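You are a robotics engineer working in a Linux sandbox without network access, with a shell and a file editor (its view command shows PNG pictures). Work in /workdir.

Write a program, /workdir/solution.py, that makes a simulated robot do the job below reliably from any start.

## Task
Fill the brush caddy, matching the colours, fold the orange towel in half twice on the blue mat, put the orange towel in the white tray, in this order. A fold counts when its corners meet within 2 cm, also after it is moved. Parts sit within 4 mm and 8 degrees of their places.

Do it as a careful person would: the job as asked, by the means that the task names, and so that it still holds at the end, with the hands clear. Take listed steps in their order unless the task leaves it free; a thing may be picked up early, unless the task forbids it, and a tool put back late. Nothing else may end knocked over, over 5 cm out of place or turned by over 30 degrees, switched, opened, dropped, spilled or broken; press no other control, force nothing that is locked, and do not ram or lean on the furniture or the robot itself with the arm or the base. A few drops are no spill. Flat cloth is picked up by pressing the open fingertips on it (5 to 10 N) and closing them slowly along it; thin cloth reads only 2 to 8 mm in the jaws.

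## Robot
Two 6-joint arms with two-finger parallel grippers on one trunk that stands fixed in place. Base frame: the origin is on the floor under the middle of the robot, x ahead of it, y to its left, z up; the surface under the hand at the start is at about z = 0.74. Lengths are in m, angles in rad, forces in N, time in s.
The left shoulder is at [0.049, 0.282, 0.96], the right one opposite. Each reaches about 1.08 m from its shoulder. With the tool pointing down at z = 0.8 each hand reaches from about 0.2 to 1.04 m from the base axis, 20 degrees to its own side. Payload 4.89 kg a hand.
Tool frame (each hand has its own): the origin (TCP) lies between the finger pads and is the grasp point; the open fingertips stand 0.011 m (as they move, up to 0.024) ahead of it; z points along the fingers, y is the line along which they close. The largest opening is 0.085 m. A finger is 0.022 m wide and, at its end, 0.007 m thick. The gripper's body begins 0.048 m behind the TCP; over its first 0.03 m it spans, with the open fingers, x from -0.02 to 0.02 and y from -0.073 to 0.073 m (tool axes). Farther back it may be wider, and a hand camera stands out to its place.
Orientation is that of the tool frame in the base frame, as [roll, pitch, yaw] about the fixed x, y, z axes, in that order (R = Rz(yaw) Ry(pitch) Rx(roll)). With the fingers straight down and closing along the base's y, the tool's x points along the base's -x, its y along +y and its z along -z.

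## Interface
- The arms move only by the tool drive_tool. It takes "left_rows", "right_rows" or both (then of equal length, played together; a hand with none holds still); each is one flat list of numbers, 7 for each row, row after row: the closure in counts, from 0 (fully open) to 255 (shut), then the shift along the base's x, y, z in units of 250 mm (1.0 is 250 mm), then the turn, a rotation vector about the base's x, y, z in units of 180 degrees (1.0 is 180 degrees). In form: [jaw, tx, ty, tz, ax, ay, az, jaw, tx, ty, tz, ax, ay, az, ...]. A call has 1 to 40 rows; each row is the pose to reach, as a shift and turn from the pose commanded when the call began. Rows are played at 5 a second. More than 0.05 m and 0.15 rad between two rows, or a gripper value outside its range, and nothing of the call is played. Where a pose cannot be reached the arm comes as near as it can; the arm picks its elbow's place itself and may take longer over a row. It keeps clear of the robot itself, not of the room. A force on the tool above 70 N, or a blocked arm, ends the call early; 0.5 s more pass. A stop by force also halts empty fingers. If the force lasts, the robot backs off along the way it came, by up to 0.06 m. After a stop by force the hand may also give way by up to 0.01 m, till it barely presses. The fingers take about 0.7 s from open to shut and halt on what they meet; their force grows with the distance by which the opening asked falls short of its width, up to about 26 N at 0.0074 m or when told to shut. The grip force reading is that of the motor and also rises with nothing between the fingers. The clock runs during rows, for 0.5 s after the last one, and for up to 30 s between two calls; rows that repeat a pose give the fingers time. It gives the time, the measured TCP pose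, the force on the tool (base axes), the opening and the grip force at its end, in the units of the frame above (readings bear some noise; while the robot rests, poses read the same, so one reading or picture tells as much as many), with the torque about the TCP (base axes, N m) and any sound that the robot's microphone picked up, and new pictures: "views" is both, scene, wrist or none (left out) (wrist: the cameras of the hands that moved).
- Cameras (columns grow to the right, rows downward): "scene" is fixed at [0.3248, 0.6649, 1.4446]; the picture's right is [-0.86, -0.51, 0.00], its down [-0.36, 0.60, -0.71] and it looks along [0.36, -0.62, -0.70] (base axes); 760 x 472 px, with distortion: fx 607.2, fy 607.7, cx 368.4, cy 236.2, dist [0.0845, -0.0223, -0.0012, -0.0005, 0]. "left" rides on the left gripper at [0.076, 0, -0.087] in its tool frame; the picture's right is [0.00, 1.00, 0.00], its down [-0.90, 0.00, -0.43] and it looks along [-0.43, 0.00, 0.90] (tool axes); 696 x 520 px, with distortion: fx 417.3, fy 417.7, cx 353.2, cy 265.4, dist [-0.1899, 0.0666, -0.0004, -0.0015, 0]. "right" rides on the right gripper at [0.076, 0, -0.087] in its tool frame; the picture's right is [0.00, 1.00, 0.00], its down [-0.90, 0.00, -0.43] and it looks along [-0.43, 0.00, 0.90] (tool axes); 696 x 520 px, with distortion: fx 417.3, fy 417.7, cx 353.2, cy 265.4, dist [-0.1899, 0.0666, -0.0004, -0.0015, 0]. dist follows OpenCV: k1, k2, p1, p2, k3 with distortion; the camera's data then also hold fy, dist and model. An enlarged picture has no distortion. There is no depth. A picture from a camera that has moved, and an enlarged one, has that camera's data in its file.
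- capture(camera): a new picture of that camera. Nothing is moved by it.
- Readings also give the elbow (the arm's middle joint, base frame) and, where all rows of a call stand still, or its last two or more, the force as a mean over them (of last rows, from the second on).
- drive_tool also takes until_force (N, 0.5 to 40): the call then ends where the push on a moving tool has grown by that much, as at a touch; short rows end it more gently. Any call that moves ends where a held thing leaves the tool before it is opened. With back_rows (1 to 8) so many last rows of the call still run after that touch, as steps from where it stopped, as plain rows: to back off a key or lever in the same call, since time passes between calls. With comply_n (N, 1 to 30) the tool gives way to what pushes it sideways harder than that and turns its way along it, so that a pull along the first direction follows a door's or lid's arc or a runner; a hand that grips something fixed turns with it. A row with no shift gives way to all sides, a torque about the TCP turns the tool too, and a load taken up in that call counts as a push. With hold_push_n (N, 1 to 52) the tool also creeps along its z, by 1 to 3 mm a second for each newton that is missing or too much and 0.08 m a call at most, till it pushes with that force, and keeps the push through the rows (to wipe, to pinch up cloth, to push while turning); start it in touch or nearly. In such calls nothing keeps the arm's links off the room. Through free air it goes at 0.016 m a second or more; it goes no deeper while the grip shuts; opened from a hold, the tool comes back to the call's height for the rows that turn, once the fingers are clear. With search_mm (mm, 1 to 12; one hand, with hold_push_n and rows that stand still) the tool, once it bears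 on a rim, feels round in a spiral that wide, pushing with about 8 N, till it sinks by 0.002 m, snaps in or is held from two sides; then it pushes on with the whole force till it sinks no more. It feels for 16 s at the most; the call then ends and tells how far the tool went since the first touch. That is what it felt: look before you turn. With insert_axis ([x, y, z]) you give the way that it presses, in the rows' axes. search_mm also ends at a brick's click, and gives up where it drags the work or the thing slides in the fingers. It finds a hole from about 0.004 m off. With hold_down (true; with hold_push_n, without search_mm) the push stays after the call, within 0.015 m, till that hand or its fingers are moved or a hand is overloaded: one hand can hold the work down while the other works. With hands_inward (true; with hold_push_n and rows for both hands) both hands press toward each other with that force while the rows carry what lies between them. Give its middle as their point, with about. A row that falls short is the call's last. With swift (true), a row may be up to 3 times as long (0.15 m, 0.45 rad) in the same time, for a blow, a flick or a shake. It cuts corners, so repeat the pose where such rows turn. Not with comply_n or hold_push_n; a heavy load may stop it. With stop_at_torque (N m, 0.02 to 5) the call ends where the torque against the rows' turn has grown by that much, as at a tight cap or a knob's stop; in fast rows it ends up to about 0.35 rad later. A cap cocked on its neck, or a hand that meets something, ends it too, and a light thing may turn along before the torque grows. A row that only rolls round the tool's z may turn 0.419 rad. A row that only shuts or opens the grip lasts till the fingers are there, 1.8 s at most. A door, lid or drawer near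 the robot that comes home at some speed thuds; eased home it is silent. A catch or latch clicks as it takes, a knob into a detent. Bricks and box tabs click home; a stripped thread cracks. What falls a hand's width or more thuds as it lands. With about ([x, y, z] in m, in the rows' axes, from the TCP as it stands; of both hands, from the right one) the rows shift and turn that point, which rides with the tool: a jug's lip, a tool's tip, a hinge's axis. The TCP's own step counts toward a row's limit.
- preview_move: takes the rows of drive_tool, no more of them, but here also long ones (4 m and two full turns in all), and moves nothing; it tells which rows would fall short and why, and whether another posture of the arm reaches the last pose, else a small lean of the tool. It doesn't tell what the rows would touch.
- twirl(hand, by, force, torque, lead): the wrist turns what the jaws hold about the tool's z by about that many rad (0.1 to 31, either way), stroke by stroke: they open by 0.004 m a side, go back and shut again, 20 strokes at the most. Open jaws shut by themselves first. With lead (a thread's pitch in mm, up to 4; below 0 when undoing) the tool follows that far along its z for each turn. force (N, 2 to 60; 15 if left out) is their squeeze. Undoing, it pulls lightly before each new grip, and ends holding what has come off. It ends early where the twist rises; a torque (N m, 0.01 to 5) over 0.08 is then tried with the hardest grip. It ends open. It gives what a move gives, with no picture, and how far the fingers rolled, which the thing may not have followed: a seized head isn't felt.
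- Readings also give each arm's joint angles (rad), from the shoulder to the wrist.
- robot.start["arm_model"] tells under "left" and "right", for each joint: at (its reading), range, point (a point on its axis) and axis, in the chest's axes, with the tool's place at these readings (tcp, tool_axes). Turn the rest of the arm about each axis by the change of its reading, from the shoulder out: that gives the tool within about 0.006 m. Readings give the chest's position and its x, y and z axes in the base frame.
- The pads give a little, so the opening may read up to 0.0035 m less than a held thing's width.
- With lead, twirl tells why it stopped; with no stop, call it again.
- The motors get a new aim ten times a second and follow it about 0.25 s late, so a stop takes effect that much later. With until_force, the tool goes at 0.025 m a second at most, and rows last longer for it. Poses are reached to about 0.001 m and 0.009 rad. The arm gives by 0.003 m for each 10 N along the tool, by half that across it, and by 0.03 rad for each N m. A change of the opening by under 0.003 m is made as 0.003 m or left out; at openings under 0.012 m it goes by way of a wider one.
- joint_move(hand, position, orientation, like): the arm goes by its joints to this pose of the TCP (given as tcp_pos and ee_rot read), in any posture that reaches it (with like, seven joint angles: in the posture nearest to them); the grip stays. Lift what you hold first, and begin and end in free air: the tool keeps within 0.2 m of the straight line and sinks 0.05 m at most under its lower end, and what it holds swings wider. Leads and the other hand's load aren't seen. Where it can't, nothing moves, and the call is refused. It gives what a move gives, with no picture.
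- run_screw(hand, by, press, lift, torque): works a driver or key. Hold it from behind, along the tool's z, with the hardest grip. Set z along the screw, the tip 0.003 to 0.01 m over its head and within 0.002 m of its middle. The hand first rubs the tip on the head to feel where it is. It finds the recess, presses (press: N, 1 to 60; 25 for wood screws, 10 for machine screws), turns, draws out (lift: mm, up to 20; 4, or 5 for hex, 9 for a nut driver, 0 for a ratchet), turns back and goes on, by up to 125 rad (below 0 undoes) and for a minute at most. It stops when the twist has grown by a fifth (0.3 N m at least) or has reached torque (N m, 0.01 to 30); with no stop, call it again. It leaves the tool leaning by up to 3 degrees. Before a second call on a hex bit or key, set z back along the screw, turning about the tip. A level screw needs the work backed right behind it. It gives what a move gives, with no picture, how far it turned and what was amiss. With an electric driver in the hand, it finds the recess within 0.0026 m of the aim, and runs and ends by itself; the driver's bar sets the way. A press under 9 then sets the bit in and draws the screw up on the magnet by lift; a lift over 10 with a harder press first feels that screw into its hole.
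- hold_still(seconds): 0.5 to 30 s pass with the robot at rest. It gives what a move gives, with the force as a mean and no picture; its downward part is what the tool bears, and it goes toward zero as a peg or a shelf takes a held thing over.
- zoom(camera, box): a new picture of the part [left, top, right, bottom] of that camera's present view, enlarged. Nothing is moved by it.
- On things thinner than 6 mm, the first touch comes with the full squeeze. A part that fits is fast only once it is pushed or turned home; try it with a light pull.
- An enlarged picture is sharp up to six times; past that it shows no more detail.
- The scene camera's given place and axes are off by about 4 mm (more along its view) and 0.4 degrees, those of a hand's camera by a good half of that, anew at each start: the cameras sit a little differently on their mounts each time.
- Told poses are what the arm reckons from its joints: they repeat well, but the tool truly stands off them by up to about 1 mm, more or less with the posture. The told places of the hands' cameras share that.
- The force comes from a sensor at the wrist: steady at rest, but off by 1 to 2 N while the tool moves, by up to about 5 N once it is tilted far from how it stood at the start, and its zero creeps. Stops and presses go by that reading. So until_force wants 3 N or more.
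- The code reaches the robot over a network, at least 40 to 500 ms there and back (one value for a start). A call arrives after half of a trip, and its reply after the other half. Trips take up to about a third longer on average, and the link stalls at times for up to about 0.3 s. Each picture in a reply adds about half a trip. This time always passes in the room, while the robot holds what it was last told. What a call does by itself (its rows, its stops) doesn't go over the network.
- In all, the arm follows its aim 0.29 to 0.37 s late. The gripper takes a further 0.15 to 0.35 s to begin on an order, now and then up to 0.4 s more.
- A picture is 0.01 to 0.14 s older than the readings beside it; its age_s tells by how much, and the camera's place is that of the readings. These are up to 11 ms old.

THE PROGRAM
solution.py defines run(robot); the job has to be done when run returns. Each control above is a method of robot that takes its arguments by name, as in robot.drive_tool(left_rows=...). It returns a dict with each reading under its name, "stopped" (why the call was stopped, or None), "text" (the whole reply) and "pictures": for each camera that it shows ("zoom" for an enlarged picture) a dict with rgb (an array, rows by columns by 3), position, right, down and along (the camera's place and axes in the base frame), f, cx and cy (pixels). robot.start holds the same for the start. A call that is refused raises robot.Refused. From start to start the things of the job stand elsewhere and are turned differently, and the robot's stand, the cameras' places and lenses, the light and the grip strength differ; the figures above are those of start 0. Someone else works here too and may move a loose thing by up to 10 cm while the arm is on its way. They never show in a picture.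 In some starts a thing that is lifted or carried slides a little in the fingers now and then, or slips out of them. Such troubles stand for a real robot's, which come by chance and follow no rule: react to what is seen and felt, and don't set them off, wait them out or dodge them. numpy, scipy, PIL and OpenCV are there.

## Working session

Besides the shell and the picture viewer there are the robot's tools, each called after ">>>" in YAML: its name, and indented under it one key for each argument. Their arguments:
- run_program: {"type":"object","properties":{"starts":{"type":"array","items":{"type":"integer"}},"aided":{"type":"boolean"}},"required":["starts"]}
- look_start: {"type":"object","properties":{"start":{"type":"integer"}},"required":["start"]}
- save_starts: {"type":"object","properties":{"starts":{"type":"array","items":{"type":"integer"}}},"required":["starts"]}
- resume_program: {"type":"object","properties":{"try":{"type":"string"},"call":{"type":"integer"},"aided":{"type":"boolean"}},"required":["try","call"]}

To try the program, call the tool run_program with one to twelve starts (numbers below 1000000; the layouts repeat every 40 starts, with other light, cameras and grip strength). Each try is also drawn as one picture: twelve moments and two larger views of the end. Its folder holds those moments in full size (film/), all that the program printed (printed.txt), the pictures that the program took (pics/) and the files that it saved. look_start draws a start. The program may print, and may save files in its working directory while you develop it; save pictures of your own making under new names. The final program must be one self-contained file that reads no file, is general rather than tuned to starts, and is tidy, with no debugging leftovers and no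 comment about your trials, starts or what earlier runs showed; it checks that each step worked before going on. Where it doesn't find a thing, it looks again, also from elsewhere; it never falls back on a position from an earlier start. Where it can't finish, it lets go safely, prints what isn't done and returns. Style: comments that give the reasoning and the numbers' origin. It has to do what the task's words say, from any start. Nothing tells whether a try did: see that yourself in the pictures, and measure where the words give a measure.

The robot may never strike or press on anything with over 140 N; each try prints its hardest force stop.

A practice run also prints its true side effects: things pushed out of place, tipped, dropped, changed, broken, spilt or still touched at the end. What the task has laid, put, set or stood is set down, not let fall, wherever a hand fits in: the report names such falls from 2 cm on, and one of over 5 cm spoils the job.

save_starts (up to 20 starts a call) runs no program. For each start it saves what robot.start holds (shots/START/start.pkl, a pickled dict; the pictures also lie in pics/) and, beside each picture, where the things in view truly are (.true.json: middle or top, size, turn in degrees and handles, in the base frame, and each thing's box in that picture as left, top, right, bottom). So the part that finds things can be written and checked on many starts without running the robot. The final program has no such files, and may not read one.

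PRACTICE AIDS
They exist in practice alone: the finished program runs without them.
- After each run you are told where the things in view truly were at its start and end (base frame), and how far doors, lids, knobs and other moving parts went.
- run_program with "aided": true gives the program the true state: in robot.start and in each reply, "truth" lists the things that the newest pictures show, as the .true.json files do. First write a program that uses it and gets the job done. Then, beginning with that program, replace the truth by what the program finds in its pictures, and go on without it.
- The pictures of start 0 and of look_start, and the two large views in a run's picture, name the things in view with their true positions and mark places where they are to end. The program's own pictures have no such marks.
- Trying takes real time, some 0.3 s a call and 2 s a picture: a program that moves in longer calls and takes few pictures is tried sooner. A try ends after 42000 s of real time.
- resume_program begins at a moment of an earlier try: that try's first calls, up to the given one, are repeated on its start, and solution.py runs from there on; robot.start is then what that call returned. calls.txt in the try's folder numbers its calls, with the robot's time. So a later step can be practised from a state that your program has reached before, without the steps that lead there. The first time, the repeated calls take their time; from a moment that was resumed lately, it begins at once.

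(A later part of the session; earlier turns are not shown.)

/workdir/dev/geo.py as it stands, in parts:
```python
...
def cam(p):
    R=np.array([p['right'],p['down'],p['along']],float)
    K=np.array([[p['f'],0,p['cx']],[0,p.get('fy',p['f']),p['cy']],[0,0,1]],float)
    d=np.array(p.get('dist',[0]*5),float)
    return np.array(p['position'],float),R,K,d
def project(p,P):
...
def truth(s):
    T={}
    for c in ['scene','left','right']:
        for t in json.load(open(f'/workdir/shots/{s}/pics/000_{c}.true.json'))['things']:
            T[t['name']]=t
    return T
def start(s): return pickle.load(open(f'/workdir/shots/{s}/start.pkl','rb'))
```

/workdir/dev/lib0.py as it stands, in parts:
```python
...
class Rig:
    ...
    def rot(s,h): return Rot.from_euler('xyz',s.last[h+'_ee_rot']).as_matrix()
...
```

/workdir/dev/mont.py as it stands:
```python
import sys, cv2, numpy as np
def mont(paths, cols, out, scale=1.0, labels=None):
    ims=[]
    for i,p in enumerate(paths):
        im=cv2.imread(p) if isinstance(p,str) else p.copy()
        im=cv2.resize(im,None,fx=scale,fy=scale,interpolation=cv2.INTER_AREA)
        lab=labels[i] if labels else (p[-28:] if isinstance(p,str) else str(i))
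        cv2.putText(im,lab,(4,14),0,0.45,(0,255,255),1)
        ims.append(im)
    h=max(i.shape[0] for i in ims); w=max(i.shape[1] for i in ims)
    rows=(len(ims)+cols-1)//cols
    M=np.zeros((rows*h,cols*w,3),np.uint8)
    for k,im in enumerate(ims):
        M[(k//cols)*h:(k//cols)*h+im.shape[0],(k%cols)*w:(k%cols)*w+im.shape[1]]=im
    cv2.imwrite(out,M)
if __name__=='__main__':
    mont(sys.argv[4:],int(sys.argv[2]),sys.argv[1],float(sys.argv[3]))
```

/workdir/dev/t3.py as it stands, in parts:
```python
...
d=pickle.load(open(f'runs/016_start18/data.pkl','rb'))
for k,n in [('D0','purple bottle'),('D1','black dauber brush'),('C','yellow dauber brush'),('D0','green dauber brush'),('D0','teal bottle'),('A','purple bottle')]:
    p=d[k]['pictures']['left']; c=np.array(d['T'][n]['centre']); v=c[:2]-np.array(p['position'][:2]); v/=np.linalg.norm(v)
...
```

```bash
mkdir -p /workdir/src && cd /workdir && cat > src/a_base.py <<'EOF'
"""Fill the brush caddy, fold the orange towel twice on the mat, put it in the tray.

Everything is found with the two wrist cameras. Lengths are in m, angles in rad,
places in the base frame.
"""
import itertools

import cv2
import numpy as np
from scipy import ndimage, optimize
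from scipy.spatial.transform import Rotation

HANDS = ("left", "right")
TABLE = 0.74        # height of the table; mat and table are flush
OPEN = 0.085        # largest opening of the jaws
UP = np.array([0.0, 0.0, 1.0])


class Failed(Exception):
    """A step did not work; the text says what was seen or felt."""


# ---------------------------------------------------------------- geometry

def unit(v):
    v = np.asarray(v, float)
    return v / np.maximum(np.linalg.norm(v, axis=-1, keepdims=True), 1e-9)


def heading(angle):
    return np.stack([np.cos(angle), np.sin(angle)], -1)


def bearing(v):
    return float(np.arctan2(v[1], v[0]))


def left_of(v):
    v = np.asarray(v, float)
    return np.stack([-v[..., 1], v[..., 0]], -1)


def wrap(angle, about=0.0):
    """The same angle, within half a turn of `about`."""
    return (angle - about + np.pi) % (2 * np.pi) - np.pi + about


def at_height(xy, z):
    xy = np.asarray(xy, float)[..., :2]
    z = np.asarray(z, float)
    shape = np.broadcast_shapes(xy.shape[:-1], z.shape)
    return np.concatenate([np.broadcast_to(xy, shape + (2,)),
                           np.broadcast_to(z, shape)[..., None]], -1)


def distance(a, b):
    """Distance as seen from above."""
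    return np.linalg.norm(np.asarray(a)[..., :2] - np.asarray(b)[..., :2], axis=-1)


def ramp(x, zero, one):
    """A soft threshold: 0 at `zero`, 1 at `one`."""
    return np.clip((x - zero) / (one - zero), 0, 1)


def tip_ahead(opening):
    """How far the fingertips stand ahead of the TCP (felt on the table at these openings)."""
    return float(np.interp(opening, [0, 0.025, 0.045, 0.065, OPEN],
                           [0.0245, 0.024, 0.0221, 0.018, 0.0113]))


class Pose:
    """A TCP place with the fingers down, turned by `yaw`, then leant.

    At yaw 0 the jaws close along y and the camera is on the robot's side. The fingers point
    toward the level vector `lean`, whose length is the angle. With `ahead`, `pos` is the
    place of the point that far along the fingers instead of the TCP's.
    """

    def __init__(self, pos, yaw=0.0, lean=(0.0, 0.0), ahead=0.0):
        self.yaw = float(yaw)
        self.lean = np.array(lean, float)
        turn = Rotation.from_rotvec([self.lean[1], -self.lean[0], 0])
        turn = turn * Rotation.from_rotvec(UP * yaw)
        self.rot = turn.as_matrix() @ np.diag([-1.0, 1.0, -1.0])
        self.pos = np.array(pos, float) - ahead * self.rot[:, 2]

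    @staticmethod
    def of(pos, rot, near_yaw):
        fingers = rot[:, 2]
        lean = unit(fingers[:2]) * np.arccos(np.clip(-fingers[2], -1, 1))
        across = Rotation.from_rotvec([-lean[1], lean[0], 0]).apply(rot[:, 1])
        return Pose(pos, wrap(bearing(across) - np.pi / 2, near_yaw), lean)

    def point(self, ahead):
        return self.pos + ahead * self.rot[:, 2]

    def shifted(self, by):
        return Pose(self.pos + by, self.yaw, self.lean)

    def toward(self, other, part):
        return Pose(self.pos + part * (other.pos - self.pos),
                    self.yaw + part * (other.yaw - self.yaw),
                    self.lean + part * (other.lean - self.lean))


def climb(score, start, steps, rounds=4):
    """Hill climbing on a grid that is halved `rounds` times. Gives the best place and score."""
    best, steps = np.array(start, float), np.array(steps, float)
    top = score(best)
    for _ in range(rounds):
        for _ in range(12):
            trials = [best + sign * step for step in np.diag(steps) for sign in (-1, 1)]
            values = [score(trial) for trial in trials]
            if max(values) <= top:
                break
            best, top = trials[int(np.argmax(values))], max(values)
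        steps = steps / 2
    return best, top


# ---------------------------------------------------------------- pictures

# Hue (degrees), its tolerance and the least saturation of each colour after white balance,
# measured on the things themselves under many lights.
COLOURS = {
    "red": (2, 11, 0.28), "yellow": (46, 7, 0.46), "green": (130, 26, 0.18),
    "teal": (185, 15, 0.2), "purple": (274, 26, 0.2),
    "wood": (34, 8, 0.25), "blue": (213, 12, 0.35), "orange": (20, 16, 0.5),
}


def white_balance(rgb):
    """The camera's colour cast, taken from the grey table that fills most of a first picture."""
    pixels = rgb[::4, ::4].reshape(-1, 3).astype(float) + 1
    cast = np.ones(3)
    for greyness in (0.3, 0.15, 0.08):
        even = pixels / cast
        grey = (even.min(1) > (1 - greyness) * even.max(1)) & (even.max(1) > 50)
        if grey.sum() > 200:
            cast = np.median(pixels[grey] / pixels[grey].mean(1, keepdims=True), 0)
    return cast


def finger_boxes(opening):
    """Boxes (tool axes: low corner, high corner) round the finger on the tool's +y side."""
    half, tip = opening / 2, tip_ahead(opening)
    return [((-0.011, half, tip - 0.04), (0.011, half + 0.008, tip)),
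            ((-0.011, half, tip - 0.05), (0.011, half + 0.015, tip - 0.018)),
            ((-0.018, max(half - 0.012, 0), tip - 0.075), (0.018, half + 0.028, tip - 0.04))]


class View:
    """One picture of a wrist camera, with the means to look up places of the room in it."""

    def __init__(self, picture, tool, opening, cast, shift):
        self.tool = tool
        self.origin = np.array(picture["position"]) + tool.rot @ shift
        self.axes = np.array([picture["right"], picture["down"], picture["along"]])
        self.focal = np.array([picture["f"], picture["fy"]])
        self.centre = np.array([picture["cx"], picture["cy"]])
        self.dist = np.array(picture["dist"], float)
        self.rgb = (picture["rgb"] / cast).astype(np.float32)
        soft = cv2.GaussianBlur(self.rgb, (0, 0), 0.8)
        self.hue, self.sat, self.val = cv2.split(cv2.cvtColor(soft, cv2.COLOR_RGB2HSV))
        # In logarithms an edge is as strong in a shadow as in the light; the 8 tames the grain.
        self.log = np.log(soft + 8)
        self.free = np.ones(self.hue.shape, np.float32)
        for (low, high), side in itertools.product(finger_boxes(opening), (1, -1)):
            corners = np.array(list(itertools.product(*zip(low, high)))) * [1, side, 1]
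            self.hide(tool.pos + corners @ tool.rot.T, 6)

    def hide(self, points, rim=0):
        """Leave out what lies in or behind the hull of these points, and `rim` pixels more."""
        pixels = self.project(points)
        hull = cv2.convexHull(pixels.round().astype(np.int32))
        if np.abs(pixels).max() < 5000:
            cv2.fillConvexPoly(self.free, hull, 0)
            cv2.polylines(self.free, [hull], True, 0, 2 * rim + 1)

    def project(self, points):
        seen = (np.asarray(points, float) - self.origin) @ self.axes.T
        flat = seen[..., :2] / np.maximum(seen[..., 2:], 1e-3)
        x, y = flat[..., 0], flat[..., 1]
        r2 = np.minimum(x * x + y * y, 2.0)     # the lens formula holds only inside the picture
        k1, k2, p1, p2, k3 = self.dist
        radial = 1 + r2 * (k1 + r2 * (k2 + r2 * k3))
        skew = np.stack([2 * p1 * x * y + p2 * (r2 + 2 * x * x),
                         2 * p2 * x * y + p1 * (r2 + 2 * y * y)], -1)
        bent = flat * radial[..., None] + skew * (r2 < 2.0)[..., None]
        return np.clip(bent * self.focal + self.centre, -1e4, 1e4)

    def sample(self, image, points):
        """The values of `image` where these places of the room appear; 0 outside the picture."""
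        pixels = self.project(points)
        rows, cols = pixels[..., 1].ravel(), pixels[..., 0].ravel()
        layers = image.reshape(image.shape[:2] + (-1,))
        values = [ndimage.map_coordinates(layers[..., k], [rows, cols], order=1)
                  for k in range(layers.shape[2])]
        return np.stack(values, -1).reshape(pixels.shape[:-1] + image.shape[2:])

    def colour(self, name):
        """For each pixel, from 0 to 1, how well it has this colour."""
        if name == "black":
            grey = self.val[(self.sat < 0.15) & (self.free > 0)]
            table = np.percentile(grey, 70) if grey.size > 500 else np.median(self.val)
            return (ramp(self.val / table, 0.5, 0.25) * ramp(self.sat, 0.45, 0.3)).astype("f4")
        hue, tolerance, least = COLOURS[name]
        off = np.abs((self.hue - hue + 180) % 360 - 180)
        return ramp(off, 1.25 * tolerance, 0.75 * tolerance) * ramp(self.sat, 0.7 * least, least)

    def edge(self, points, normals):
        """Strength of the colour step across an outline, at each of its points (0 to 1)."""
        pixel = np.linalg.norm(points - self.origin, axis=-1, keepdims=True) / self.focal[0]
        sides = np.stack([points + normals * pixel, points - normals * pixel])
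        outer, inner = self.sample(self.log, sides)
        step = np.linalg.norm(outer - inner, axis=-1)
        return step / (step + 0.4) * self.sample(self.free, sides).min(0)


class Grid:
    """A square of the table as seen from above; rows run along x, columns along y."""

    def __init__(self, centre, half, step):
        self.step = step
        ticks = np.arange(-round(half / step), round(half / step) + 1) * step
        self.xy = np.stack(np.meshgrid(ticks, ticks, indexing="ij"), -1) + centre[:2]

    def best(self, score):
        index = np.unravel_index(np.argmax(score), score.shape)
        return self.xy[index], float(score[index])

    def match(self, image, template):
        """The mean of image times template, with the template's middle on each cell."""
        kernel = (template / np.abs(template).sum()).astype(np.float32)
        return cv2.filter2D(image.astype(np.float32), -1, kernel, borderType=cv2.BORDER_CONSTANT)


EOF
cat > src/c_caddyvision.py <<'EOF'
# ---------------------------------------------------------------- seeing the caddy and its parts

# The caddy, measured in pictures from above: a wooden block with two rows of three holes.
# Each hole has a coloured ring 6 mm wide. Listed: place along and across, and radius.
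CADDY_HALF = np.array([0.085, 0.0575])
CADDY_TOP = TABLE + 0.036
HOLES = np.array([(-0.056, -0.028, 0.0132), (0.0, -0.028, 0.0132), (0.056, -0.028, 0.0132),
                  (-0.056, 0.028, 0.0183), (0.0, 0.028, 0.0132), (0.056, 0.028, 0.0183)])
RING = 0.006


class Caddy:
    """Where the caddy stands, and which hole has which colour."""

    def __init__(self, xy, yaw, colours=None):
        self.xy, self.yaw, self.colours = np.array(xy), float(yaw), colours

    def place(self, local):
        along = heading(self.yaw)
        local = np.asarray(local)
        return self.xy + local[..., :1] * along + local[..., 1:2] * left_of(along)

    def hole(self, colour):
        return self.place(HOLES[self.colours.index(colour), :2])

    def circles(self, widen):
        """Points and outward normals of a circle round each hole, `widen` off its edge."""
        out = heading(np.linspace(0, 2 * np.pi, 36, endpoint=False))
        xy = self.place(HOLES[:, :2])[:, None] + (HOLES[:, 2, None, None] + widen) * out
        return at_height(xy, CADDY_TOP), at_height(np.broadcast_to(out, xy.shape), 0)


def caddy_template(yaw, step):
    """What the top should show, turned by `yaw`: weights for wood and for coloured rings."""
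    xy = Grid(np.zeros(2), 0.11, step).xy
    local = np.stack([xy @ heading(yaw), xy @ left_of(heading(yaw))], -1)
    off_hole = np.min([distance(local, hole) - hole[2] for hole in HOLES], 0)
    off_block = (np.abs(local) - CADDY_HALF).max(-1)
    rings = (off_hole > 0) & (off_hole < RING)
    face = (off_hole > RING) & (off_block < 0)
    round_it = (off_block > 0) & (off_block < 0.008)
    return face - 1.0 * rings - 0.5 * round_it, rings - 0.5 * face


def fit_caddy(view, caddy):
    """Set the rings' edges on the picture's edges. Gives the caddy and how well they fit."""
    def score(place):
        trial = Caddy(place[:2], place[2])
        return np.mean([view.edge(*trial.circles(widen)) for widen in (0, RING)])

    place, _ = climb(score, [*caddy.xy, caddy.yaw], [0.001, 0.001, 0.015], 4)
    fitted = Caddy(place[:2], place[2], caddy.colours)
    free = view.sample(view.free, fitted.circles(RING)[0]).mean()
    return fitted, score(place) / max(free, 0.3)


def find_caddy(view, near, reach):
    """The caddy within `reach` of `near`, or None."""
    grid = Grid(near, reach + 0.11, 0.002)
    top = at_height(grid.xy, CADDY_TOP)
    paints = np.max([view.colour(part.colour) for part in PARTS if part.colour != "black"], 0)
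    wood = view.sample(view.colour("wood") * ramp(view.sat, 0.68, 0.56) * view.free, top)
    paint = view.sample(paints * view.free, top)
    trials = []
    for yaw in np.radians(np.arange(0, 360, 4)):
        for_wood, for_paint = caddy_template(yaw, grid.step)
        xy, score = grid.best(grid.match(wood, for_wood) + grid.match(paint, for_paint))
        trials.append((score, *xy, yaw))
    score, x, y, yaw = max(trials)
    # The block looks nearly the same turned half round; only the rings' sizes tell.
    caddy, fit = max((fit_caddy(view, Caddy((x, y), yaw + turn)) for turn in (0, np.pi)),
                     key=lambda found: found[1])
    caddy.score = (score, fit)
    return caddy


def read_ring_colours(view, caddy):
    """The colour of each hole, or None if some ring doesn't show its colour."""
    rings = caddy.circles(RING / 2)[0]
    match = np.zeros((len(HOLES), len(PARTS)))
    for k, part in enumerate(PARTS):
        # The black ring shines grey under a lamp, so it is told by having no colour.
        has = ramp(view.sat, 0.35, 0.2) if part.colour == "black" else view.colour(part.colour)
        fits = np.abs(HOLES[:, 2] - part.radius) < 0.003
        match[:, k] = view.sample(has * view.free, rings).mean(1) * fits
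    holes, parts = optimize.linear_sum_assignment(-match)
    return [PARTS[k].colour for k in parts] if match[holes, parts].min() > 0.3 else None


class Part:
    """A brush or bottle: a coloured cylinder, with bristles or a cap from `body` up to `height`."""

    def __init__(self, colour, kind):
        self.colour, self.name = colour, f"{colour} {kind}"
        # Measured in side views. A bottle's lowest 12 mm are clear, so colour begins above them.
        sizes = {"brush": (0.012, 0.0, 0.07, 0.088), "bottle": (0.0173, 0.012, 0.072, 0.1)}
        self.radius, self.clear, self.body, self.height = sizes[kind]


PARTS = [Part(colour, "brush") for colour in ("red", "green", "yellow", "black")]
PARTS += [Part(colour, "bottle") for colour in ("teal", "purple")]
EOF
cat > dev/off.py <<'EOF'
import sys,glob,pickle,json,time
sys.path.insert(0,'/workdir/dev')
from geo import truth,start
from mont import mont
import os
for f in sorted(glob.glob('/workdir/src/*.py')): exec(compile(open(f).read(),f,'exec'))
np.set_printoptions(precision=4,suppress=True,linewidth=200)
def mkview(reply,h,cast=None,shift=np.zeros(3)):
    p=reply['pictures'][h]
    tool=Pose.of(reply[h+'_tcp_pos'],Rotation.from_euler('xyz',reply[h+'_ee_rot']).as_matrix(),0)
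    return View(p,tool,reply[h+'_grip_width'],white_balance(p['rgb']) if cast is None else cast,shift)
def bgr(v,g=1.): return (np.clip(v.rgb[...,::-1]/255,0,1)**g*255).astype(np.uint8).copy()
EOF
cat > dev/t5.py <<'EOF'
exec(open('/workdir/dev/off.py').read())
for s in range(40):
    st=start(s); T=truth(s); c=T['brush caddy']; v=mkview(st,'left'); t=time.time()
    k=find_caddy(v,np.array(T['blue mat']['top'][:2])+[0,.32],.3)
    vis=v.sample(v.free,Caddy(c['centre'][:2],np.radians(c['yaw'])).circles(RING)[0]).mean()
    col=read_ring_colours(v,k)
    print(s,'vis %.2f'%vis,np.round((k.xy-c['centre'][:2])*1000,1),'%.1f'%np.degrees(wrap(k.yaw-np.radians(c['yaw']))),np.round(k.score,2),col and ''.join(x[0] for x in col),'%.1f'%(time.time()-t))
EOF
python3 dev/t5.py
```

```text
0 vis 1.00 [-0.4 -0.3] 0.2 [0.82 0.55] rgytbp 1.4
1 vis 1.00 [-0.7  3.6] 0.2 [0.83 0.62] rgytbp 1.4
2 vis 0.30 [-38.   41.7] 173.2 [0.27 0.32] None 1.4
3 vis 1.00 [-2.  -1.3] 0.4 [0.75 0.58] rgytbp 1.4
4 vis 1.00 [1.  1.3] -0.3 [0.74 0.62] rgytbp 1.4
5 vis 1.00 [ 2.2 -2.1] 0.1 [0.83 0.6 ] rgytbp 1.4
6 vis 0.88 [-1.  -2.3] 0.0 [0.63 0.62] rgytbp 1.4
7 vis 1.00 [-1.   1.1] -0.4 [0.78 0.62] rgytbp 1.3
8 vis 0.76 [-0.8  1.5] 0.1 [0.54 0.61] None 1.3
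9 vis 1.00 [ 0.9 -4.3] -0.0 [0.67 0.63] rgytbp 1.3
10 vis 0.63 [-28.6  27.7] 89.1 [0.48 0.51] None 1.3
11 vis 1.00 [ 1.5 -0.2] 0.2 [0.82 0.61] rgytbp 1.3
12 vis 1.00 [-0.6 -2.4] -0.2 [0.81 0.58] rgytbp 1.4
13 vis 1.00 [ 0.  -1.6] -0.3 [0.81 0.57] rgytbp 1.4
14 vis 0.96 [1.8 0.4] -0.2 [0.71 0.6 ] rgytbp 1.4
15 vis 1.00 [ 3.9 -1. ] 0.0 [0.78 0.57] rgytbp 1.3
16 vis 0.94 [ 0.6 -4.5] -0.3 [0.7  0.57] rgytbp 1.4
17 vis 0.77 [-3.1  1.3] -0.5 [0.6  0.56] None 1.4
18 vis 1.00 [ 3.4 -2.1] 0.3 [0.79 0.58] rgytbp 1.4
19 vis 1.00 [7.4 1.5] 0.1 [0.68 0.58] None 1.4
20 vis 1.00 [-1.  -0.6] -0.5 [0.73 0.58] rgytbp 1.4
21 vis 0.74 [0.  2.5] -0.1 [0.54 0.59] None 1.3
22 vis 1.00 [ 5.  -2.5] -0.2 [0.72 0.6 ] rgytbp 1.4
23 vis 0.79 [-0.1 -2.8] -0.5 [0.55 0.63] None 1.4
24 vis 1.00 [-2.1 -0.4] 0.4 [0.77 0.62] rgytbp 1.4
25 vis 0.98 [ 1.5 -1.1] 0.6 [0.75 0.64] rgytbp 1.4
26 vis 1.00 [-4.  -2.4] -0.8 [0.74 0.58] rgytbp 1.4
27 vis 0.61 [ 3.2 -2. ] 0.1 [0.47 0.6 ] None 1.4
28 vis 1.00 [ 1. -0.] -0.1 [0.81 0.56] rgytbp 1.3
29 vis 0.64 [-4.5  1.8] -0.5 [0.51 0.59] None 1.3
30 vis 1.00 [-1.  -0.5] 0.4 [0.78 0.61] rgytbp 1.4
31 vis 1.00 [-2.8 -1.4] 0.6 [0.74 0.6 ] rgytbp 1.4
32 vis 0.67 [-16.5  31.6] 89.8 [0.53 0.47] None 1.4
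33 vis 1.00 [ 1.5 -3. ] 0.6 [0.8  0.59] rgytbp 1.4
34 vis 0.43 [-49.2 -24.1] -179.5 [0.36 0.35] None 1.3
35 vis 0.96 [1.9 2.9] 0.2 [0.68 0.62] rgytbp 1.4
36 vis 0.90 [ 4.  -0.8] -0.0 [0.64 0.58] rgytbp 1.4
37 vis 0.52 [3.4 3. ] 0.2 [0.46 0.61] None 1.4
38 vis 0.34 [23.5 44.1] -179.6 [0.2  0.26] None 1.4
39 vis 0.79 [-3.  -3.3] 0.1 [0.61 0.59] None 1.3
```

```bash
cd /workdir && cat > dev/t6.py <<'EOF'
exec(open('/workdir/dev/off.py').read())
def outline(geo):
    tip,xw,yo,zb=geo; half=.0425; L=[]
    t=np.linspace(.15,.85,8)[:,None]
    for s in (1,-1):
        for a,b,n in [((xw,half,tip),(xw,half+yo,tip),(1,0,1)),((xw,half,tip),(-xw,half,tip),(0,-1,1)),((-xw,half,tip),(-xw,half,tip-zb),(-1,-1,0)),((xw,half+yo,tip),(xw,half+yo,tip-.012),(1,1,0))]:
            a,b,n=[np.array(x)*[1,s,1] for x in (a,b,n)]
            L.append((a+t*(b-a),np.tile(unit(n),(len(t),1))))
    return np.concatenate([l[0] for l in L]),np.concatenate([l[1] for l in L])
def fit(v,geo):
    P,N=outline(geo); P=v.tool.pos+P@v.tool.rot.T; N=N@v.tool.rot.T
    N=unit(N-unit(P-v.origin)*np.sum(N*unit(P-v.origin),1,keepdims=True))
    L=v.log.mean(2)
    def score(sh,px):
        Q=P-v.tool.rot@sh
        o,i=v.sample(L,np.stack([Q+N*px*.0003,Q-N*px*.0003])); return np.clip(o-i,0,1.2).mean()
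    b,_=climb(lambda s:score(s,6),[0,0,0],[.001]*3,2)
    b,_=climb(lambda s:score(s,2.5),b,[.0005]*3,2)
    return climb(lambda s:score(s,1),b,[.0004]*3,4)
if __name__=='__main__':
  geo=(.0113,.011,.0075,.036); E=[]; ims=[]
  for s in range(40):
    st=start(s); T=truth(s); c=T['brush caddy']; v=mkview(st,'left'); sh,sc=fit(v,geo); shr,scr=fit(mkview(st,'right'),geo)
    k0=Caddy(c['centre'][:2],np.radians(c['yaw']))
    if s in(0,18,19,22):
        im=cv2.resize(bgr(v,.5),None,fx=3,fy=3,interpolation=cv2.INTER_CUBIC); P,_=outline(geo)
        for u in v.project(v.tool.pos+(P-sh)@v.tool.rot.T): cv2.circle(im,tuple(((u+.5)*3-.5).round().astype(int)),1,(0,0,255),-1)
        ims.append(im[930:1500,380:700])
    if v.sample(v.free,k0.circles(RING)[0]).mean()<.7: continue
    k=fit_caddy(v,find_caddy(v,k0.xy,.02))[0]; v2=mkview(st,'left',shift=sh); k2=fit_caddy(v2,find_caddy(v2,k0.xy,.02))[0]
    E.append([*(k.xy-k0.xy),*(k2.xy-k0.xy),*sh,*shr,sc/1000,scr/1000])
  E=np.array(E)*1000; print(E.mean(0).round(2),E.std(0).round(2),E.min(0).round(2),sep='\n')
  cv2.imwrite('view/a.png',np.hstack(ims))
EOF
python3 dev/t6.py
```

```text
[ 0.43 -0.77 -2.41 -0.07  2.52  0.52  0.84  0.12  0.6   0.68  0.58  0.52]
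[2.46 1.97 1.17 1.23 1.67 1.38 2.42 1.44 1.32 2.31 0.05 0.06]
[-4.   -4.5  -4.75 -2.75 -0.9  -3.   -4.9  -2.65 -1.55 -3.7   0.47  0.42]
```

View /workdir/view/a.png

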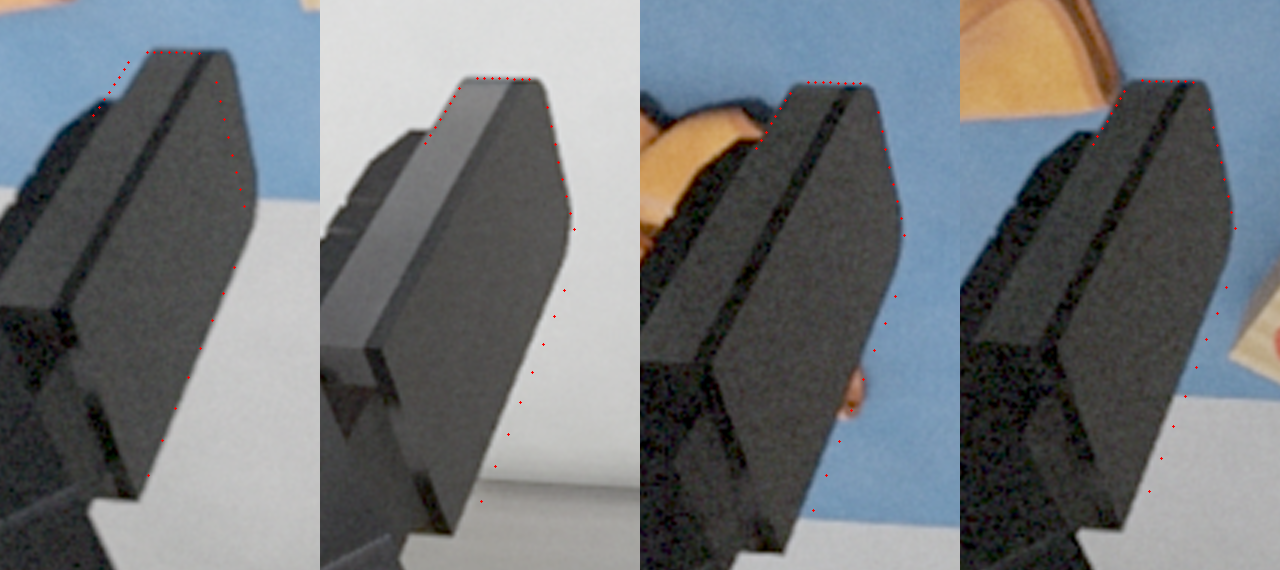

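```bash
cd /workdir && cat > dev/t6.py <<'EOF'
exec(open('/workdir/dev/off.py').read())
def outline(geo):
    tip,xf,xb,half,yo,y2,y3=geo; L=[]
    t=np.linspace(.15,.85,8)[:,None]
    for s in (1,-1):
        for a,b,n in [((xf,half,tip),(xf,yo,tip),(1,0,1)),((xf,half,tip),(xb,y2,tip),(0,-1,1)),((xb,y2,tip),(xb,y3,tip-.036),(-1,-1,0)),((xf,yo,tip),(xf,yo,tip-.012),(1,1,0))]:
            a,b,n=[np.array(x)*[1,s,1] for x in (a,b,n)]
            L.append((a+t*(b-a),np.tile(unit(n),(len(t),1))))
    return np.concatenate([l[0] for l in L]),np.concatenate([l[1] for l in L])
def scorer(v,geo):
    P,N=outline(geo); P=v.tool.pos+P@v.tool.rot.T; N=N@v.tool.rot.T
    N=unit(N-unit(P-v.origin)*np.sum(N*unit(P-v.origin),1,keepdims=True))
    def score(sh,px):
        Q=P-v.tool.rot@sh
        o,i=v.sample(v.L,np.stack([Q+N*px*.0003,Q-N*px*.0003])); return np.clip(o-i,0,1.2).mean()
    return score
def fit(v,geo):
    score=scorer(v,geo)
    b,_=climb(lambda s:score(s,6),[0,0,0],[.001]*3,2)
    b,_=climb(lambda s:score(s,2.5),b,[.0005]*3,2)
    return climb(lambda s:score(s,1),b,[.0004]*3,4)
V=[]
for s in range(40):
    for h in HANDS:
        v=mkview(start(s),h); v.L=v.log.mean(2); v.rgb=v.hue=v.sat=v.val=v.log=None; V.append(v)
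geo=np.array((.0113,.011,-.008,.0425,.05,.0428,.0428))
for it in range(4):
    F=[fit(v,geo) for v in V]; S=np.array([f[0] for f in F]); m=S.mean(0)*[1,0,1]
    print(geo*1000,S.mean(0)*1000,S.std(0)*1000,np.mean([f[1] for f in F]),np.min([f[1] for f in F]))
    S-=m; geo=geo-[m[2],m[0],m[0],0,0,0,0]
    geo,_=climb(lambda g:np.mean([scorer(v,g)(s,1.2) for v,s in zip(V[::2],S[::2])]),geo,[.0004]*7,3)
E=[]
for s in range(40):
    st=start(s); T=truth(s); c=T['brush caddy']; v=V[2*s]; sh,sc=fit(v,geo)
    k0=Caddy(c['centre'][:2],np.radians(c['yaw']))
    if v.sample(v.free,k0.circles(RING)[0]).mean()<.7: continue
    v2=mkview(st,'left',shift=sh); k2=fit_caddy(v2,find_caddy(v2,k0.xy,.02))[0]
    E.append([*(k2.xy-k0.xy),*sh])
E=np.array(E)*1000; print(geo*1000,E.mean(0).round(2),E.std(0).round(2),sep='\n')
for s in [0,11,18,21]:
    d=pickle.load(open(f'/workdir/runs/016_start{s}/data.pkl','rb')); c=d['T']['brush caddy'];k0=Caddy(c['centre'][:2],np.radians(c['yaw']))
    for key in 'ABC':
        v=mkview(d[key],'left'); v.L=v.log.mean(2); sh,sc=fit(v,geo); v2=mkview(d[key],'left',shift=sh)
        print(s,key,(sh*1000).round(1),((fit_caddy(v,find_caddy(v,k0.xy,.02))[0].xy-k0.xy)*1000).round(1),((fit_caddy(v2,find_caddy(v2,k0.xy,.02))[0].xy-k0.xy)*1000).round(1))
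EOF
python3 dev/t6.py
```

```text
[11.3 11.  -8.  42.5 50.  42.8 42.8] [ 2.1525  0.3737 -0.5538] [1.8307 1.442  2.3058] 0.66292554 0.19989538
[ 11.8537   8.9475 -10.4525  42.6     50.7     42.8     42.6   ] [ 0.3669  0.47   -0.1131] [1.9722 1.4664 2.403 ] 0.8494455 0.6403857
[ 11.9669   8.5806 -10.8194  42.6     50.7     42.8     42.6   ] [-0.0013  0.4238  0.1431] [1.9628 1.3923 2.4087] 0.8404148 0.2992182
[ 11.8238   8.5819 -10.8181  42.6     50.7     42.8     42.6   ] [-0.0144  0.4113  0.0231] [1.9688 1.3963 2.4101] 0.8379288 0.29916
[ 11.8006   8.5962 -10.8038  42.6     50.7     42.8     42.6   ]
[-0.48 -0.22  1.08  0.48  0.06]
[1.13 1.07 1.63 1.24 2.38]
0 A [ 0.7  1.2 -0.4] [-0.5 -0.9] [-0.9  0.3]
0 B [ 0.7  1.1 -0.5] [-1.1  0. ] [-1.4  0.8]
0 C [ 0.7  1.2 -0.4] [ 0.1 -1.1] [-0.5  0.1]
11 A [ 0.2  0.5 -0.5] [ 1.5 -0.9] [ 1.6 -0.3]
11 B [ 0.   0.4 -0.7] [1.4 0. ] [1.6 0.3]
11 C [ 0.   0.4 -0.7] [ 1.1 -0.5] [1.4 0. ]
18 A [3.3 2.  1.1] [ -7.5 -58.1] [-10.2 -58.2]
18 B [3.2 2.  1.2] [ 2.9 -2.9] [-0.6 -0.9]
18 C [2.9 2.  1.2] [ 3.6 -2. ] [0.2 0. ]
21 A [ 2.2 -0.4 -0.7] [0.4 0.6] [-1.2  0.4]
21 B [ 2.2 -0.4 -0.6] [0.6 2.4] [-1.1  1.4]
21 C [ 2.3 -0.6 -0.8] [1.5 0.6] [-0.5  0. ]
```

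```bash
cd /workdir && cat > src/b_rig.py <<'EOF'
def camera_shift(view):
    """How far (tool axes) the camera truly stands off its told place, and how sure that is.

    The told place is off by up to 4 mm, more than a hole's play. The open fingers are always
    in view, dark against the table, so their outline is slid to where the picture has it.
    """
    # Corners of a pad's outline, fitted to many pictures, and each side's outward direction.
    front, back, tip, inner, outer = 0.0086, -0.0108, 0.0118, 0.0426, 0.0507
    sides = np.array([((front, inner, tip), (front, outer, tip), (1, 0, 1)),
                      ((front, inner, tip), (back, inner, tip), (0, -1, 1)),
                      ((back, inner, tip), (back, inner, tip - 0.036), (-1, -1, 0)),
                      ((front, outer, tip), (front, outer, tip - 0.012), (1, 1, 0))])
    sides = np.concatenate([sides, sides * [1, -1, 1]]) @ view.tool.rot.T
    part = np.linspace(0.15, 0.85, 8)[:, None, None]
    points = view.tool.pos + sides[:, 0] + part * (sides[:, 1] - sides[:, 0])
    rays = unit(points - view.origin)
    normals = unit(sides[:, 2] - rays * np.sum(sides[:, 2] * rays, -1, keepdims=True))
    brightness = view.log.mean(2)

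    def score(shift, width):
        moved = points - view.tool.rot @ shift
        both = np.stack([moved + width * normals, moved - width * normals])
        outside, inside = view.sample(brightness, both)
        return np.clip(outside - inside, 0, 1.2).mean()

    coarse = itertools.product(np.arange(-0.006, 0.0061, 0.0015), repeat=3)
    shift = max(coarse, key=lambda trial: score(trial, 0.001))
    shift, _ = climb(lambda trial: score(trial, 0.0007), shift, [0.0007] * 3, 2)
    return climb(lambda trial: score(trial, 0.0003), shift, [0.0004] * 3, 4)


# ---------------------------------------------------------------- the robot

class Rig:
    """The two arms: moves along poses, reads the hands and takes calibrated pictures."""

    def __init__(self, robot):
        self.robot = robot
        self.reading = robot.start
        self.asked, self.axis, self.cast, self.shift, self.sure = {}, {}, {}, {}, {}
        for hand in HANDS:
            self.asked[hand] = self.opening(hand) if self.opening(hand) > 0.012 else 0.0
            first_joint = robot.start["arm_model"][hand]["point"][0]
            self.axis[hand] = np.add(robot.start["chest position"], first_joint)
            self.cast[hand] = white_balance(robot.start["pictures"][hand]["rgb"])
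            self.shift[hand], self.sure[hand] = np.zeros(3), 0.0

    def pose(self, hand):
        rot = Rotation.from_euler("xyz", self.reading[hand + "_ee_rot"]).as_matrix()
        joints = self.reading[hand + "_joint angles"]
        # The last joint less the first one is the yaw, with its whole turns.
        return Pose.of(self.reading[hand + "_tcp_pos"], rot, joints[6] - joints[0])

    def opening(self, hand):
        return self.reading[hand + "_grip_width"]

    def force(self, hand):
        return np.array(self.reading[hand + "_contact_force"])

    def outward(self, hand, xy):
        return unit(np.asarray(xy)[:2] - self.axis[hand][:2])

    def spare_reach(self, hand, pose):
        """How much farther the arm could stretch at this pose. Lengths are the arm model's."""
        wrist = pose.point(-0.242)
        out = self.outward(hand, wrist)
        pitch = np.arctan2(pose.rot[:2, 2] @ out, -pose.rot[2, 2])
        level = np.sqrt(max(distance(wrist, self.axis[hand]) ** 2 - 0.127 ** 2, 0))
        rise = wrist[2] - self.axis[hand][2]
        return 0.817 - np.hypot(level - 0.1 * np.cos(pitch), rise - 0.1 * np.sin(pitch))

    def reaching(self, hand, pos, yaw=0.0, lean=(0.0, 0.0), ahead=0.0):
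        """This pose, leant outward as far as the arm needs to get there."""
        for more in np.arange(0, 1.0, 0.025):
            pose = Pose(pos, yaw, lean + more * self.outward(hand, pos), ahead)
            if self.spare_reach(hand, pose) > 0.012:
                break
        return pose

    def view(self, hand):
        """The picture of the last reply if it has one of this hand, else a new one."""
        picture = (self.reading.get("pictures") or {}).get(hand)
        if picture is None:
            picture = self.robot.capture(camera=hand)["pictures"][hand]
        state = picture, self.pose(hand), self.opening(hand), self.cast[hand]
        if self.opening(hand) > OPEN - 0.0005 and self.sure[hand] < 0.8:
            shift, sure = camera_shift(View(*state, np.zeros(3)))
            if sure > max(self.sure[hand], 0.5):
                self.shift[hand], self.sure[hand] = shift, sure
        return View(*state, self.shift[hand])

    def move(self, paths, speed=0.24, turn=0.7, least=1, rest=0, **options):
        """Take each hand through its list of (pose, opening); None keeps either as it is.

        The hands keep in step. A leg takes `least` rows or more, and `rest` rows end the path.
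        The top speeds are just under the 0.05 m and 0.15 rad that a row may have.
        Gives why the robot stopped early, or None.
        """
        now = {hand: (self.pose(hand), self.asked[hand]) for hand in paths}
        base = {hand: now[hand][0] for hand in paths}
        rows = []
        for leg in zip(*paths.values()):
            goal, count = {}, least
            for hand, (pose, opening) in zip(paths, leg):
                old, asked = now[hand]
                pose = pose or old
                goal[hand] = (pose, asked if opening is None else opening)
                angle = np.hypot(pose.yaw - old.yaw, np.linalg.norm(pose.lean - old.lean))
                seconds = max(np.linalg.norm(pose.pos - old.pos) / speed, angle / turn)
                count = max(count, int(np.ceil(5 * seconds - 1e-6)))
            for part in np.arange(1, count + 1) / count:
                rows.append({hand: (now[hand][0].toward(goal[hand][0], part),
                                    now[hand][1] + part * (goal[hand][1] - now[hand][1]))
                             for hand in paths})
            now = goal
        rows += rows[-1:] * rest
        while rows:
            # A call has 40 rows at most; its turns stay under half a turn to be unambiguous.
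            call = list(itertools.takewhile(
                lambda row: all(abs(row[hand][0].yaw - base[hand].yaw) < 2.5 for hand in paths),
                rows[:40]))
            rows = rows[len(call):]
            arguments = {key: value for key, value in options.items()
                         if key != "views" or not rows}
            for hand in paths:
                arguments[hand + "_rows"] = [
                    number for row in call for number in self.row(base[hand], *row[hand])]
                base[hand], self.asked[hand] = call[-1][hand]
            self.reading = self.robot.drive_tool(**arguments)
            if self.reading["stopped"]:
                return self.reading["stopped"]
        return None

    @staticmethod
    def row(base, pose, opening):
        jaw = round(255 * (1 - min(opening, OPEN) / OPEN))
        turn = Rotation.from_matrix(pose.rot @ base.rot.T).as_rotvec()
        return [jaw, *map(float, (pose.pos - base.pos) / 0.25), *map(float, turn / np.pi)]

    def go(self, hand, *poses, opening=None, **options):
        """One hand through these poses; the opening changes on the first leg."""
        return self.move({hand: [(pose, opening) for pose in poses or [None]]}, **options)

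    def look(self, hand, *poses, opening=None):
        """Go there, come to rest so that picture and pose agree, and take a picture."""
        self.go(hand, *poses, opening=opening, rest=1, views="wrist")
        return self.view(hand)


EOF
cat >> src/c_caddyvision.py <<'EOF'


def standing_score(view, has, part, xy):
    """How well the part, standing at these places, fits the picture; and how much of it shows."""
    away = unit(xy - view.origin[:2])[..., None, :]
    side, xy, r = left_of(away), xy[..., None, :], part.radius
    heights = TABLE + np.linspace(part.clear + 0.006, part.body - 0.006, 4)

    def ribs(offsets, z=heights):
        return np.concatenate([at_height(xy + offset, z) for offset in offsets], -2)

    body = ribs([r * (np.sin(a) * side - np.cos(a) * away) for a in (-0.8, 0, 0.8)])
    beside = ribs([(r + 0.005) * side, -(r + 0.005) * side])
    foot = ribs([-(r + 0.003) * away, -(r + 0.008) * away], np.array([TABLE]))
    top = ribs([0 * away], np.array([TABLE + part.height]))
    free = view.sample(view.free, body)
    shown = free.mean(-1)
    score = (view.sample(has, body) * free).sum(-1) / np.maximum(free.sum(-1), 1)
    score -= 0.8 * view.sample(has, beside).mean(-1) + 0.3 * view.sample(has, foot).mean(-1)
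    if part.colour != "black":
        score -= 0.3 * view.sample(has, top)[..., 0]
    # Seen from straight above, a part shows next to nothing of its side.
    slant = distance(xy[..., 0, :], view.origin) / (view.origin[2] - TABLE)
    return score, shown * ramp(slant, 0.03, 0.25)


def find_standing(views, part, near, reach, caddy):
    """The most likely place of the part standing on the table within `reach` of `near`."""
    grid = Grid(near, reach, 0.004)
    total = weight = 0
    for view in views:
        score, shown = standing_score(view, view.colour(part.colour), part, grid.xy)
        total, weight = total + score * shown, weight + shown
    score = total / (weight + 0.2)
    return grid.best(score * (caddy.gap(grid.xy) > part.radius - 0.003))


def fit_standing(views, part, xy):
    """Set the part's two side lines on the pictures' edges. Gives the place and the fit."""
    heights = TABLE + np.linspace(part.clear + 0.004, part.body - 0.008, 12)
    maps = [view.colour(part.colour) for view in views]

    def score(place):
        total = 0
        for view, has in zip(views, maps):
            out = left_of(unit(place - view.origin[:2])) * np.array([1, -1])[:, None, None]
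            points, normals = at_height(place + part.radius * out, heights), at_height(out, 0)
            inside = view.sample(has, points - 0.003 * normals)
            total += (view.edge(points, normals) * (0.3 + inside)).mean()
        return total / len(views)

    trials = Grid(xy, 0.004, 0.001).xy.reshape(-1, 2)
    return climb(score, max(trials, key=score), [0.0005, 0.0005], 2)
EOF
python3 - <<'EOF'
import re
p='/workdir/src/c_caddyvision.py'; s=open(p).read()
s=s.replace('''    def circles(self, widen):''','''    def gap(self, xy):
        """How far outside the block these places lie (below 0: inside)."""
        along = heading(self.yaw)
        local = np.stack([(xy - self.xy) @ along, (xy - self.xy) @ left_of(along)], -1)
        over = np.abs(local) - CADDY_HALF
        return np.linalg.norm(np.maximum(over, 0), axis=-1) + np.minimum(over.max(-1), 0)

    def circles(self, widen):''')
open(p,'w').write(s)
EOF
cat >> dev/off.py <<'EOF'
def calview(reply,h,cast=None):
    v=mkview(reply,h,cast); sh,sure=camera_shift(v); v=mkview(reply,h,cast,sh); v.sh=sh; v.sure=sure; return v
def tname(p): return p.name.replace('brush','dauber brush')
EOF
cat > dev/t7.py <<'EOF'
exec(open('/workdir/dev/off.py').read())
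lo=[]
for s in range(40):
    st=start(s); T=truth(s); c=T['brush caddy']; v=calview(st,'left'); k=Caddy(c['centre'][:2],np.radians(c['yaw'])); out='%d %.2f'%(s,v.sure)
    for p in PARTS:
        t=np.array(T[tname(p)]['centre'][:2]); sc,sh=standing_score(v,v.colour(p.colour),p,t)
        xy,score=find_standing([v],p,np.array(T['blue mat']['top'][:2])+[0,.32],.3,k); e=distance(xy,t)*1000
        out+=' | %s %.1f %.2f %s'%(p.colour[0],sh,score,'%d'%e if e<20 else 'X')
    print(out)
for s in [0,11,18,21]:
    d=pickle.load(open(f'/workdir/runs/016_start{s}/data.pkl','rb')); T=d['T']; c=T['brush caddy'];k=Caddy(c['centre'][:2],np.radians(c['yaw']))
    cast=white_balance(d['start']['pictures']['left']['rgb']); V=[calview(d[x],'left',cast) for x in ['start','A','B']]; out=str(s)
    for p in PARTS:
        t=np.array(T[tname(p)]['centre'][:2])
        xy,score=find_standing(V,p,np.array(T['blue mat']['top'][:2])+[0,.32],.3,k); f,fs=fit_standing(V,p,xy)
        out+=' | %s %.2f %d %s %.2f'%(p.colour[0],score,distance(xy,t)*1000,((f-t)*1000).round(1),fs)
    print(out)
EOF
time python3 dev/t7.py
```

```text
0 0.79 | r 0.8 0.45 2 | g 1.0 0.83 2 | y 0.1 0.21 X | b 1.0 0.82 1 | t 1.0 0.82 8 | p 0.5 0.72 4
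1 0.85 | r 0.6 0.65 4 | g 0.0 0.05 X | y 1.0 0.68 2 | b 0.0 0.18 X | t 0.0 0.14 X | p 0.0 0.10 X
2 0.82 | r 1.0 0.83 1 | g 0.2 0.42 2 | y 1.0 0.62 6 | b 0.8 0.57 2 | t 1.0 0.72 8 | p 0.0 0.17 X
3 0.84 | r 1.0 0.83 1 | g 1.0 0.80 1 | y 0.7 0.45 2 | b 1.0 0.72 2 | t 1.0 0.75 8 | p 1.0 0.76 8
4 0.93 | r 1.0 0.80 1 | g 1.0 0.36 1 | y 1.0 0.61 2 | b 0.0 0.47 X | t 1.0 0.71 7 | p 0.2 0.14 X
5 0.84 | r 0.0 0.20 X | g 0.0 0.03 X | y 0.0 0.02 X | b 0.0 0.22 X | t 0.0 0.14 X | p 0.0 0.14 X
6 0.88 | r 1.0 0.83 2 | g 1.0 0.80 3 | y 1.0 0.82 2 | b 1.0 0.82 2 | t 0.8 0.79 2 | p 1.0 0.82 4
7 0.92 | r 0.8 0.72 3 | g 1.0 0.74 1 | y 0.8 0.41 3 | b 1.0 0.73 2 | t 1.0 0.83 4 | p 0.2 0.58 2
8 0.79 | r 0.0 0.20 X | g 0.0 0.12 X | y 0.0 0.05 X | b 1.0 0.56 10 | t 1.0 0.80 2 | p 0.0 0.14 X
9 0.89 | r 1.0 0.70 0 | g 1.0 0.73 4 | y 1.0 0.76 2 | b 1.0 0.66 X | t 1.0 0.73 1 | p 1.0 0.78 6
10 0.94 | r 1.0 0.78 1 | g 1.0 0.83 0 | y 1.0 0.56 0 | b 1.0 0.83 15 | t 0.8 0.72 1 | p 1.0 0.83 8
11 0.97 | r 1.0 0.83 1 | g 0.7 0.37 6 | y 0.3 0.25 3 | b 0.4 0.37 X | t 1.0 0.69 8 | p 0.1 0.15 X
12 0.84 | r 0.3 0.55 2 | g 1.0 0.69 3 | y 0.3 0.37 1 | b 1.0 0.53 3 | t 0.6 0.59 5 | p 0.5 0.45 X
13 0.85 | r 0.0 0.10 X | g 0.0 0.04 X | y 0.0 0.02 X | b 0.0 0.37 X | t 0.7 0.63 7 | p 0.5 0.14 X
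14 0.85 | r 1.0 0.80 0 | g 1.0 0.64 3 | y 1.0 0.79 5 | b 0.0 0.44 X | t 0.4 0.71 5 | p 1.0 0.82 8
15 0.93 | r 1.0 0.83 1 | g 1.0 0.75 3 | y 0.0 0.21 X | b 1.0 0.57 X | t 1.0 0.57 8 | p 1.0 0.77 6
16 0.79 | r 0.3 0.45 3 | g 1.0 0.59 2 | y 1.0 0.83 1 | b 0.2 0.50 X | t 0.9 0.58 5 | p 0.0 0.13 X
17 0.92 | r 0.0 0.11 X | g 1.0 0.81 4 | y 0.5 0.42 5 | b 0.0 0.30 X | t 0.1 0.37 X | p 0.8 0.72 8
18 0.86 | r 0.0 0.11 X | g 0.6 0.33 2 | y 1.0 0.54 2 | b 0.0 0.37 X | t 0.0 0.00 X | p 0.8 0.73 5
19 0.88 | r 1.0 0.83 1 | g 1.0 0.83 2 | y 1.0 0.71 1 | b 1.0 0.58 X | t 1.0 0.83 6 | p 1.0 0.69 8
20 0.96 | r 1.0 0.83 1 | g 0.8 0.48 1 | y 1.0 0.67 1 | b 0.0 0.43 X | t 0.8 0.74 7 | p 1.0 0.76 15
21 0.81 | r 1.0 0.83 1 | g 1.0 0.80 2 | y 1.0 0.83 1 | b 0.7 0.45 11 | t 1.0 0.83 2 | p 1.0 0.71 7
22 0.91 | r 1.0 0.82 2 | g 1.0 0.80 3 | y 1.0 0.82 1 | b 1.0 0.64 2 | t 1.0 0.83 2 | p 1.0 0.81 3
23 0.96 | r 1.0 0.83 1 | g 1.0 0.57 1 | y 1.0 0.76 2 | b 1.0 0.66 1 | t 1.0 0.72 9 | p 0.4 0.64 7
24 0.82 | r 0.0 0.07 X | g 0.7 0.54 2 | y 0.0 0.07 X | b 0.1 0.55 X | t 0.0 0.14 X | p 0.0 0.15 X
25 0.88 | r 0.0 0.07 X | g 0.2 0.29 2 | y 1.0 0.57 4 | b 0.0 0.31 X | t 0.0 0.07 X | p 0.0 0.27 X
26 0.85 | r 1.0 0.83 0 | g 1.0 0.82 2 | y 0.1 0.22 6 | b 0.6 0.47 X | t 0.9 0.73 10 | p 1.0 0.83 7
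27 0.89 | r 1.0 0.68 2 | g 1.0 0.81 2 | y 1.0 0.81 2 | b 0.9 0.52 X | t 0.8 0.73 5 | p 0.5 0.72 7
28 0.84 | r 0.0 0.10 X | g 1.0 0.54 2 | y 0.8 0.75 1 | b 0.0 0.34 X | t 0.0 0.08 X | p 0.0 0.11 X
29 0.87 | r 0.6 0.71 2 | g 1.0 0.60 2 | y 0.3 0.39 3 | b 1.0 0.56 X | t 0.7 0.77 4 | p 1.0 0.75 6
30 0.99 | r 0.0 0.18 X | g 1.0 0.59 2 | y 0.0 0.21 X | b 0.0 0.29 X | t 0.9 0.77 8 | p 0.0 0.06 X
31 1.01 | r 1.0 0.57 0 | g 1.0 0.74 0 | y 1.0 0.74 2 | b 1.0 0.78 3 | t 1.0 0.83 3 | p 1.0 0.83 3
32 1.01 | r 0.5 0.53 2 | g 1.0 0.77 4 | y 1.0 0.80 2 | b 1.0 0.66 X | t 1.0 0.64 4 | p 1.0 0.83 7
33 0.85 | r 0.0 0.17 X | g 0.0 0.05 X | y 0.5 0.40 3 | b 0.3 0.55 3 | t 0.4 0.67 4 | p 0.0 0.14 X
34 0.81 | r 1.0 0.83 1 | g 1.0 0.67 4 | y 0.0 0.24 X | b 0.0 0.43 X | t 1.0 0.83 6 | p 1.0 0.62 6
35 0.92 | r 0.9 0.71 1 | g 1.0 0.79 1 | y 0.8 0.41 12 | b 1.0 0.78 2 | t 1.0 0.73 7 | p 0.7 0.78 5
36 0.82 | r 1.0 0.79 2 | g 0.6 0.38 4 | y 1.0 0.53 6 | b 0.8 0.59 X | t 1.0 0.77 5 | p 1.0 0.83 11
37 0.82 | r 1.0 0.83 2 | g 0.1 0.22 2 | y 0.0 0.05 X | b 0.9 0.49 19 | t 0.0 0.14 X | p 1.0 0.54 X
38 0.90 | r 1.0 0.83 4 | g 1.0 0.82 5 | y 1.0 0.73 6 | b 1.0 0.44 X | t 1.0 0.82 3 | p 1.0 0.71 12
39 0.87 | r 1.0 0.80 3 | g 1.0 0.83 3 | y 1.0 0.44 4 | b 1.0 0.81 4 | t 0.6 0.73 9 | p 1.0 0.78 10
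0 | r 0.69 2 [-1.8 -1. ] 0.63 | g 0.94 2 [ 0.2 -1. ] 0.75 | y 0.38 1 [2. 3.] 0.32 | b 0.90 1 [-3.  -0.3] 0.71 | t 0.81 3 [1. 1.] 0.76 | p 0.47 3 [-0.3  1.8] 0.66
11 | r 0.92 1 [2.  0.3] 0.89 | g 0.60 2 [2.  1.3] 0.52 | y 0.53 4 [3.5 2.5] 0.50 | b 0.46 2 [ 1.  -0.5] 0.45 | t 0.62 3 [ 1.  -0.8] 0.75 | p 0.58 8 [-0.5 -3.5] 0.53
18 | r 0.84 2 [-0.5 -1. ] 0.50 | g 0.57 2 [0.  0.7] 0.47 | y 0.74 2 [ 0. -0.] 0.52 | b 0.49 0 [ 0. -1.] 0.33 | t 0.55 5 [-1.2 -2. ] 0.47 | p 0.74 5 [ 0.3 -1.3] 0.74
21 | r 0.85 1 [-0.2  0.3] 0.73 | g 0.80 2 [0.  2.8] 0.60 | y 0.82 1 [1.3 1.2] 0.49 | b 0.41 3 [-0.7  3.5] 0.58 | t 0.83 6 [ 4.8 -1.2] 0.51 | p 0.64 3 [-0.2  0.5] 0.57
real	0m33.598s
user	0m32.552s
sys	0m1.168s
```

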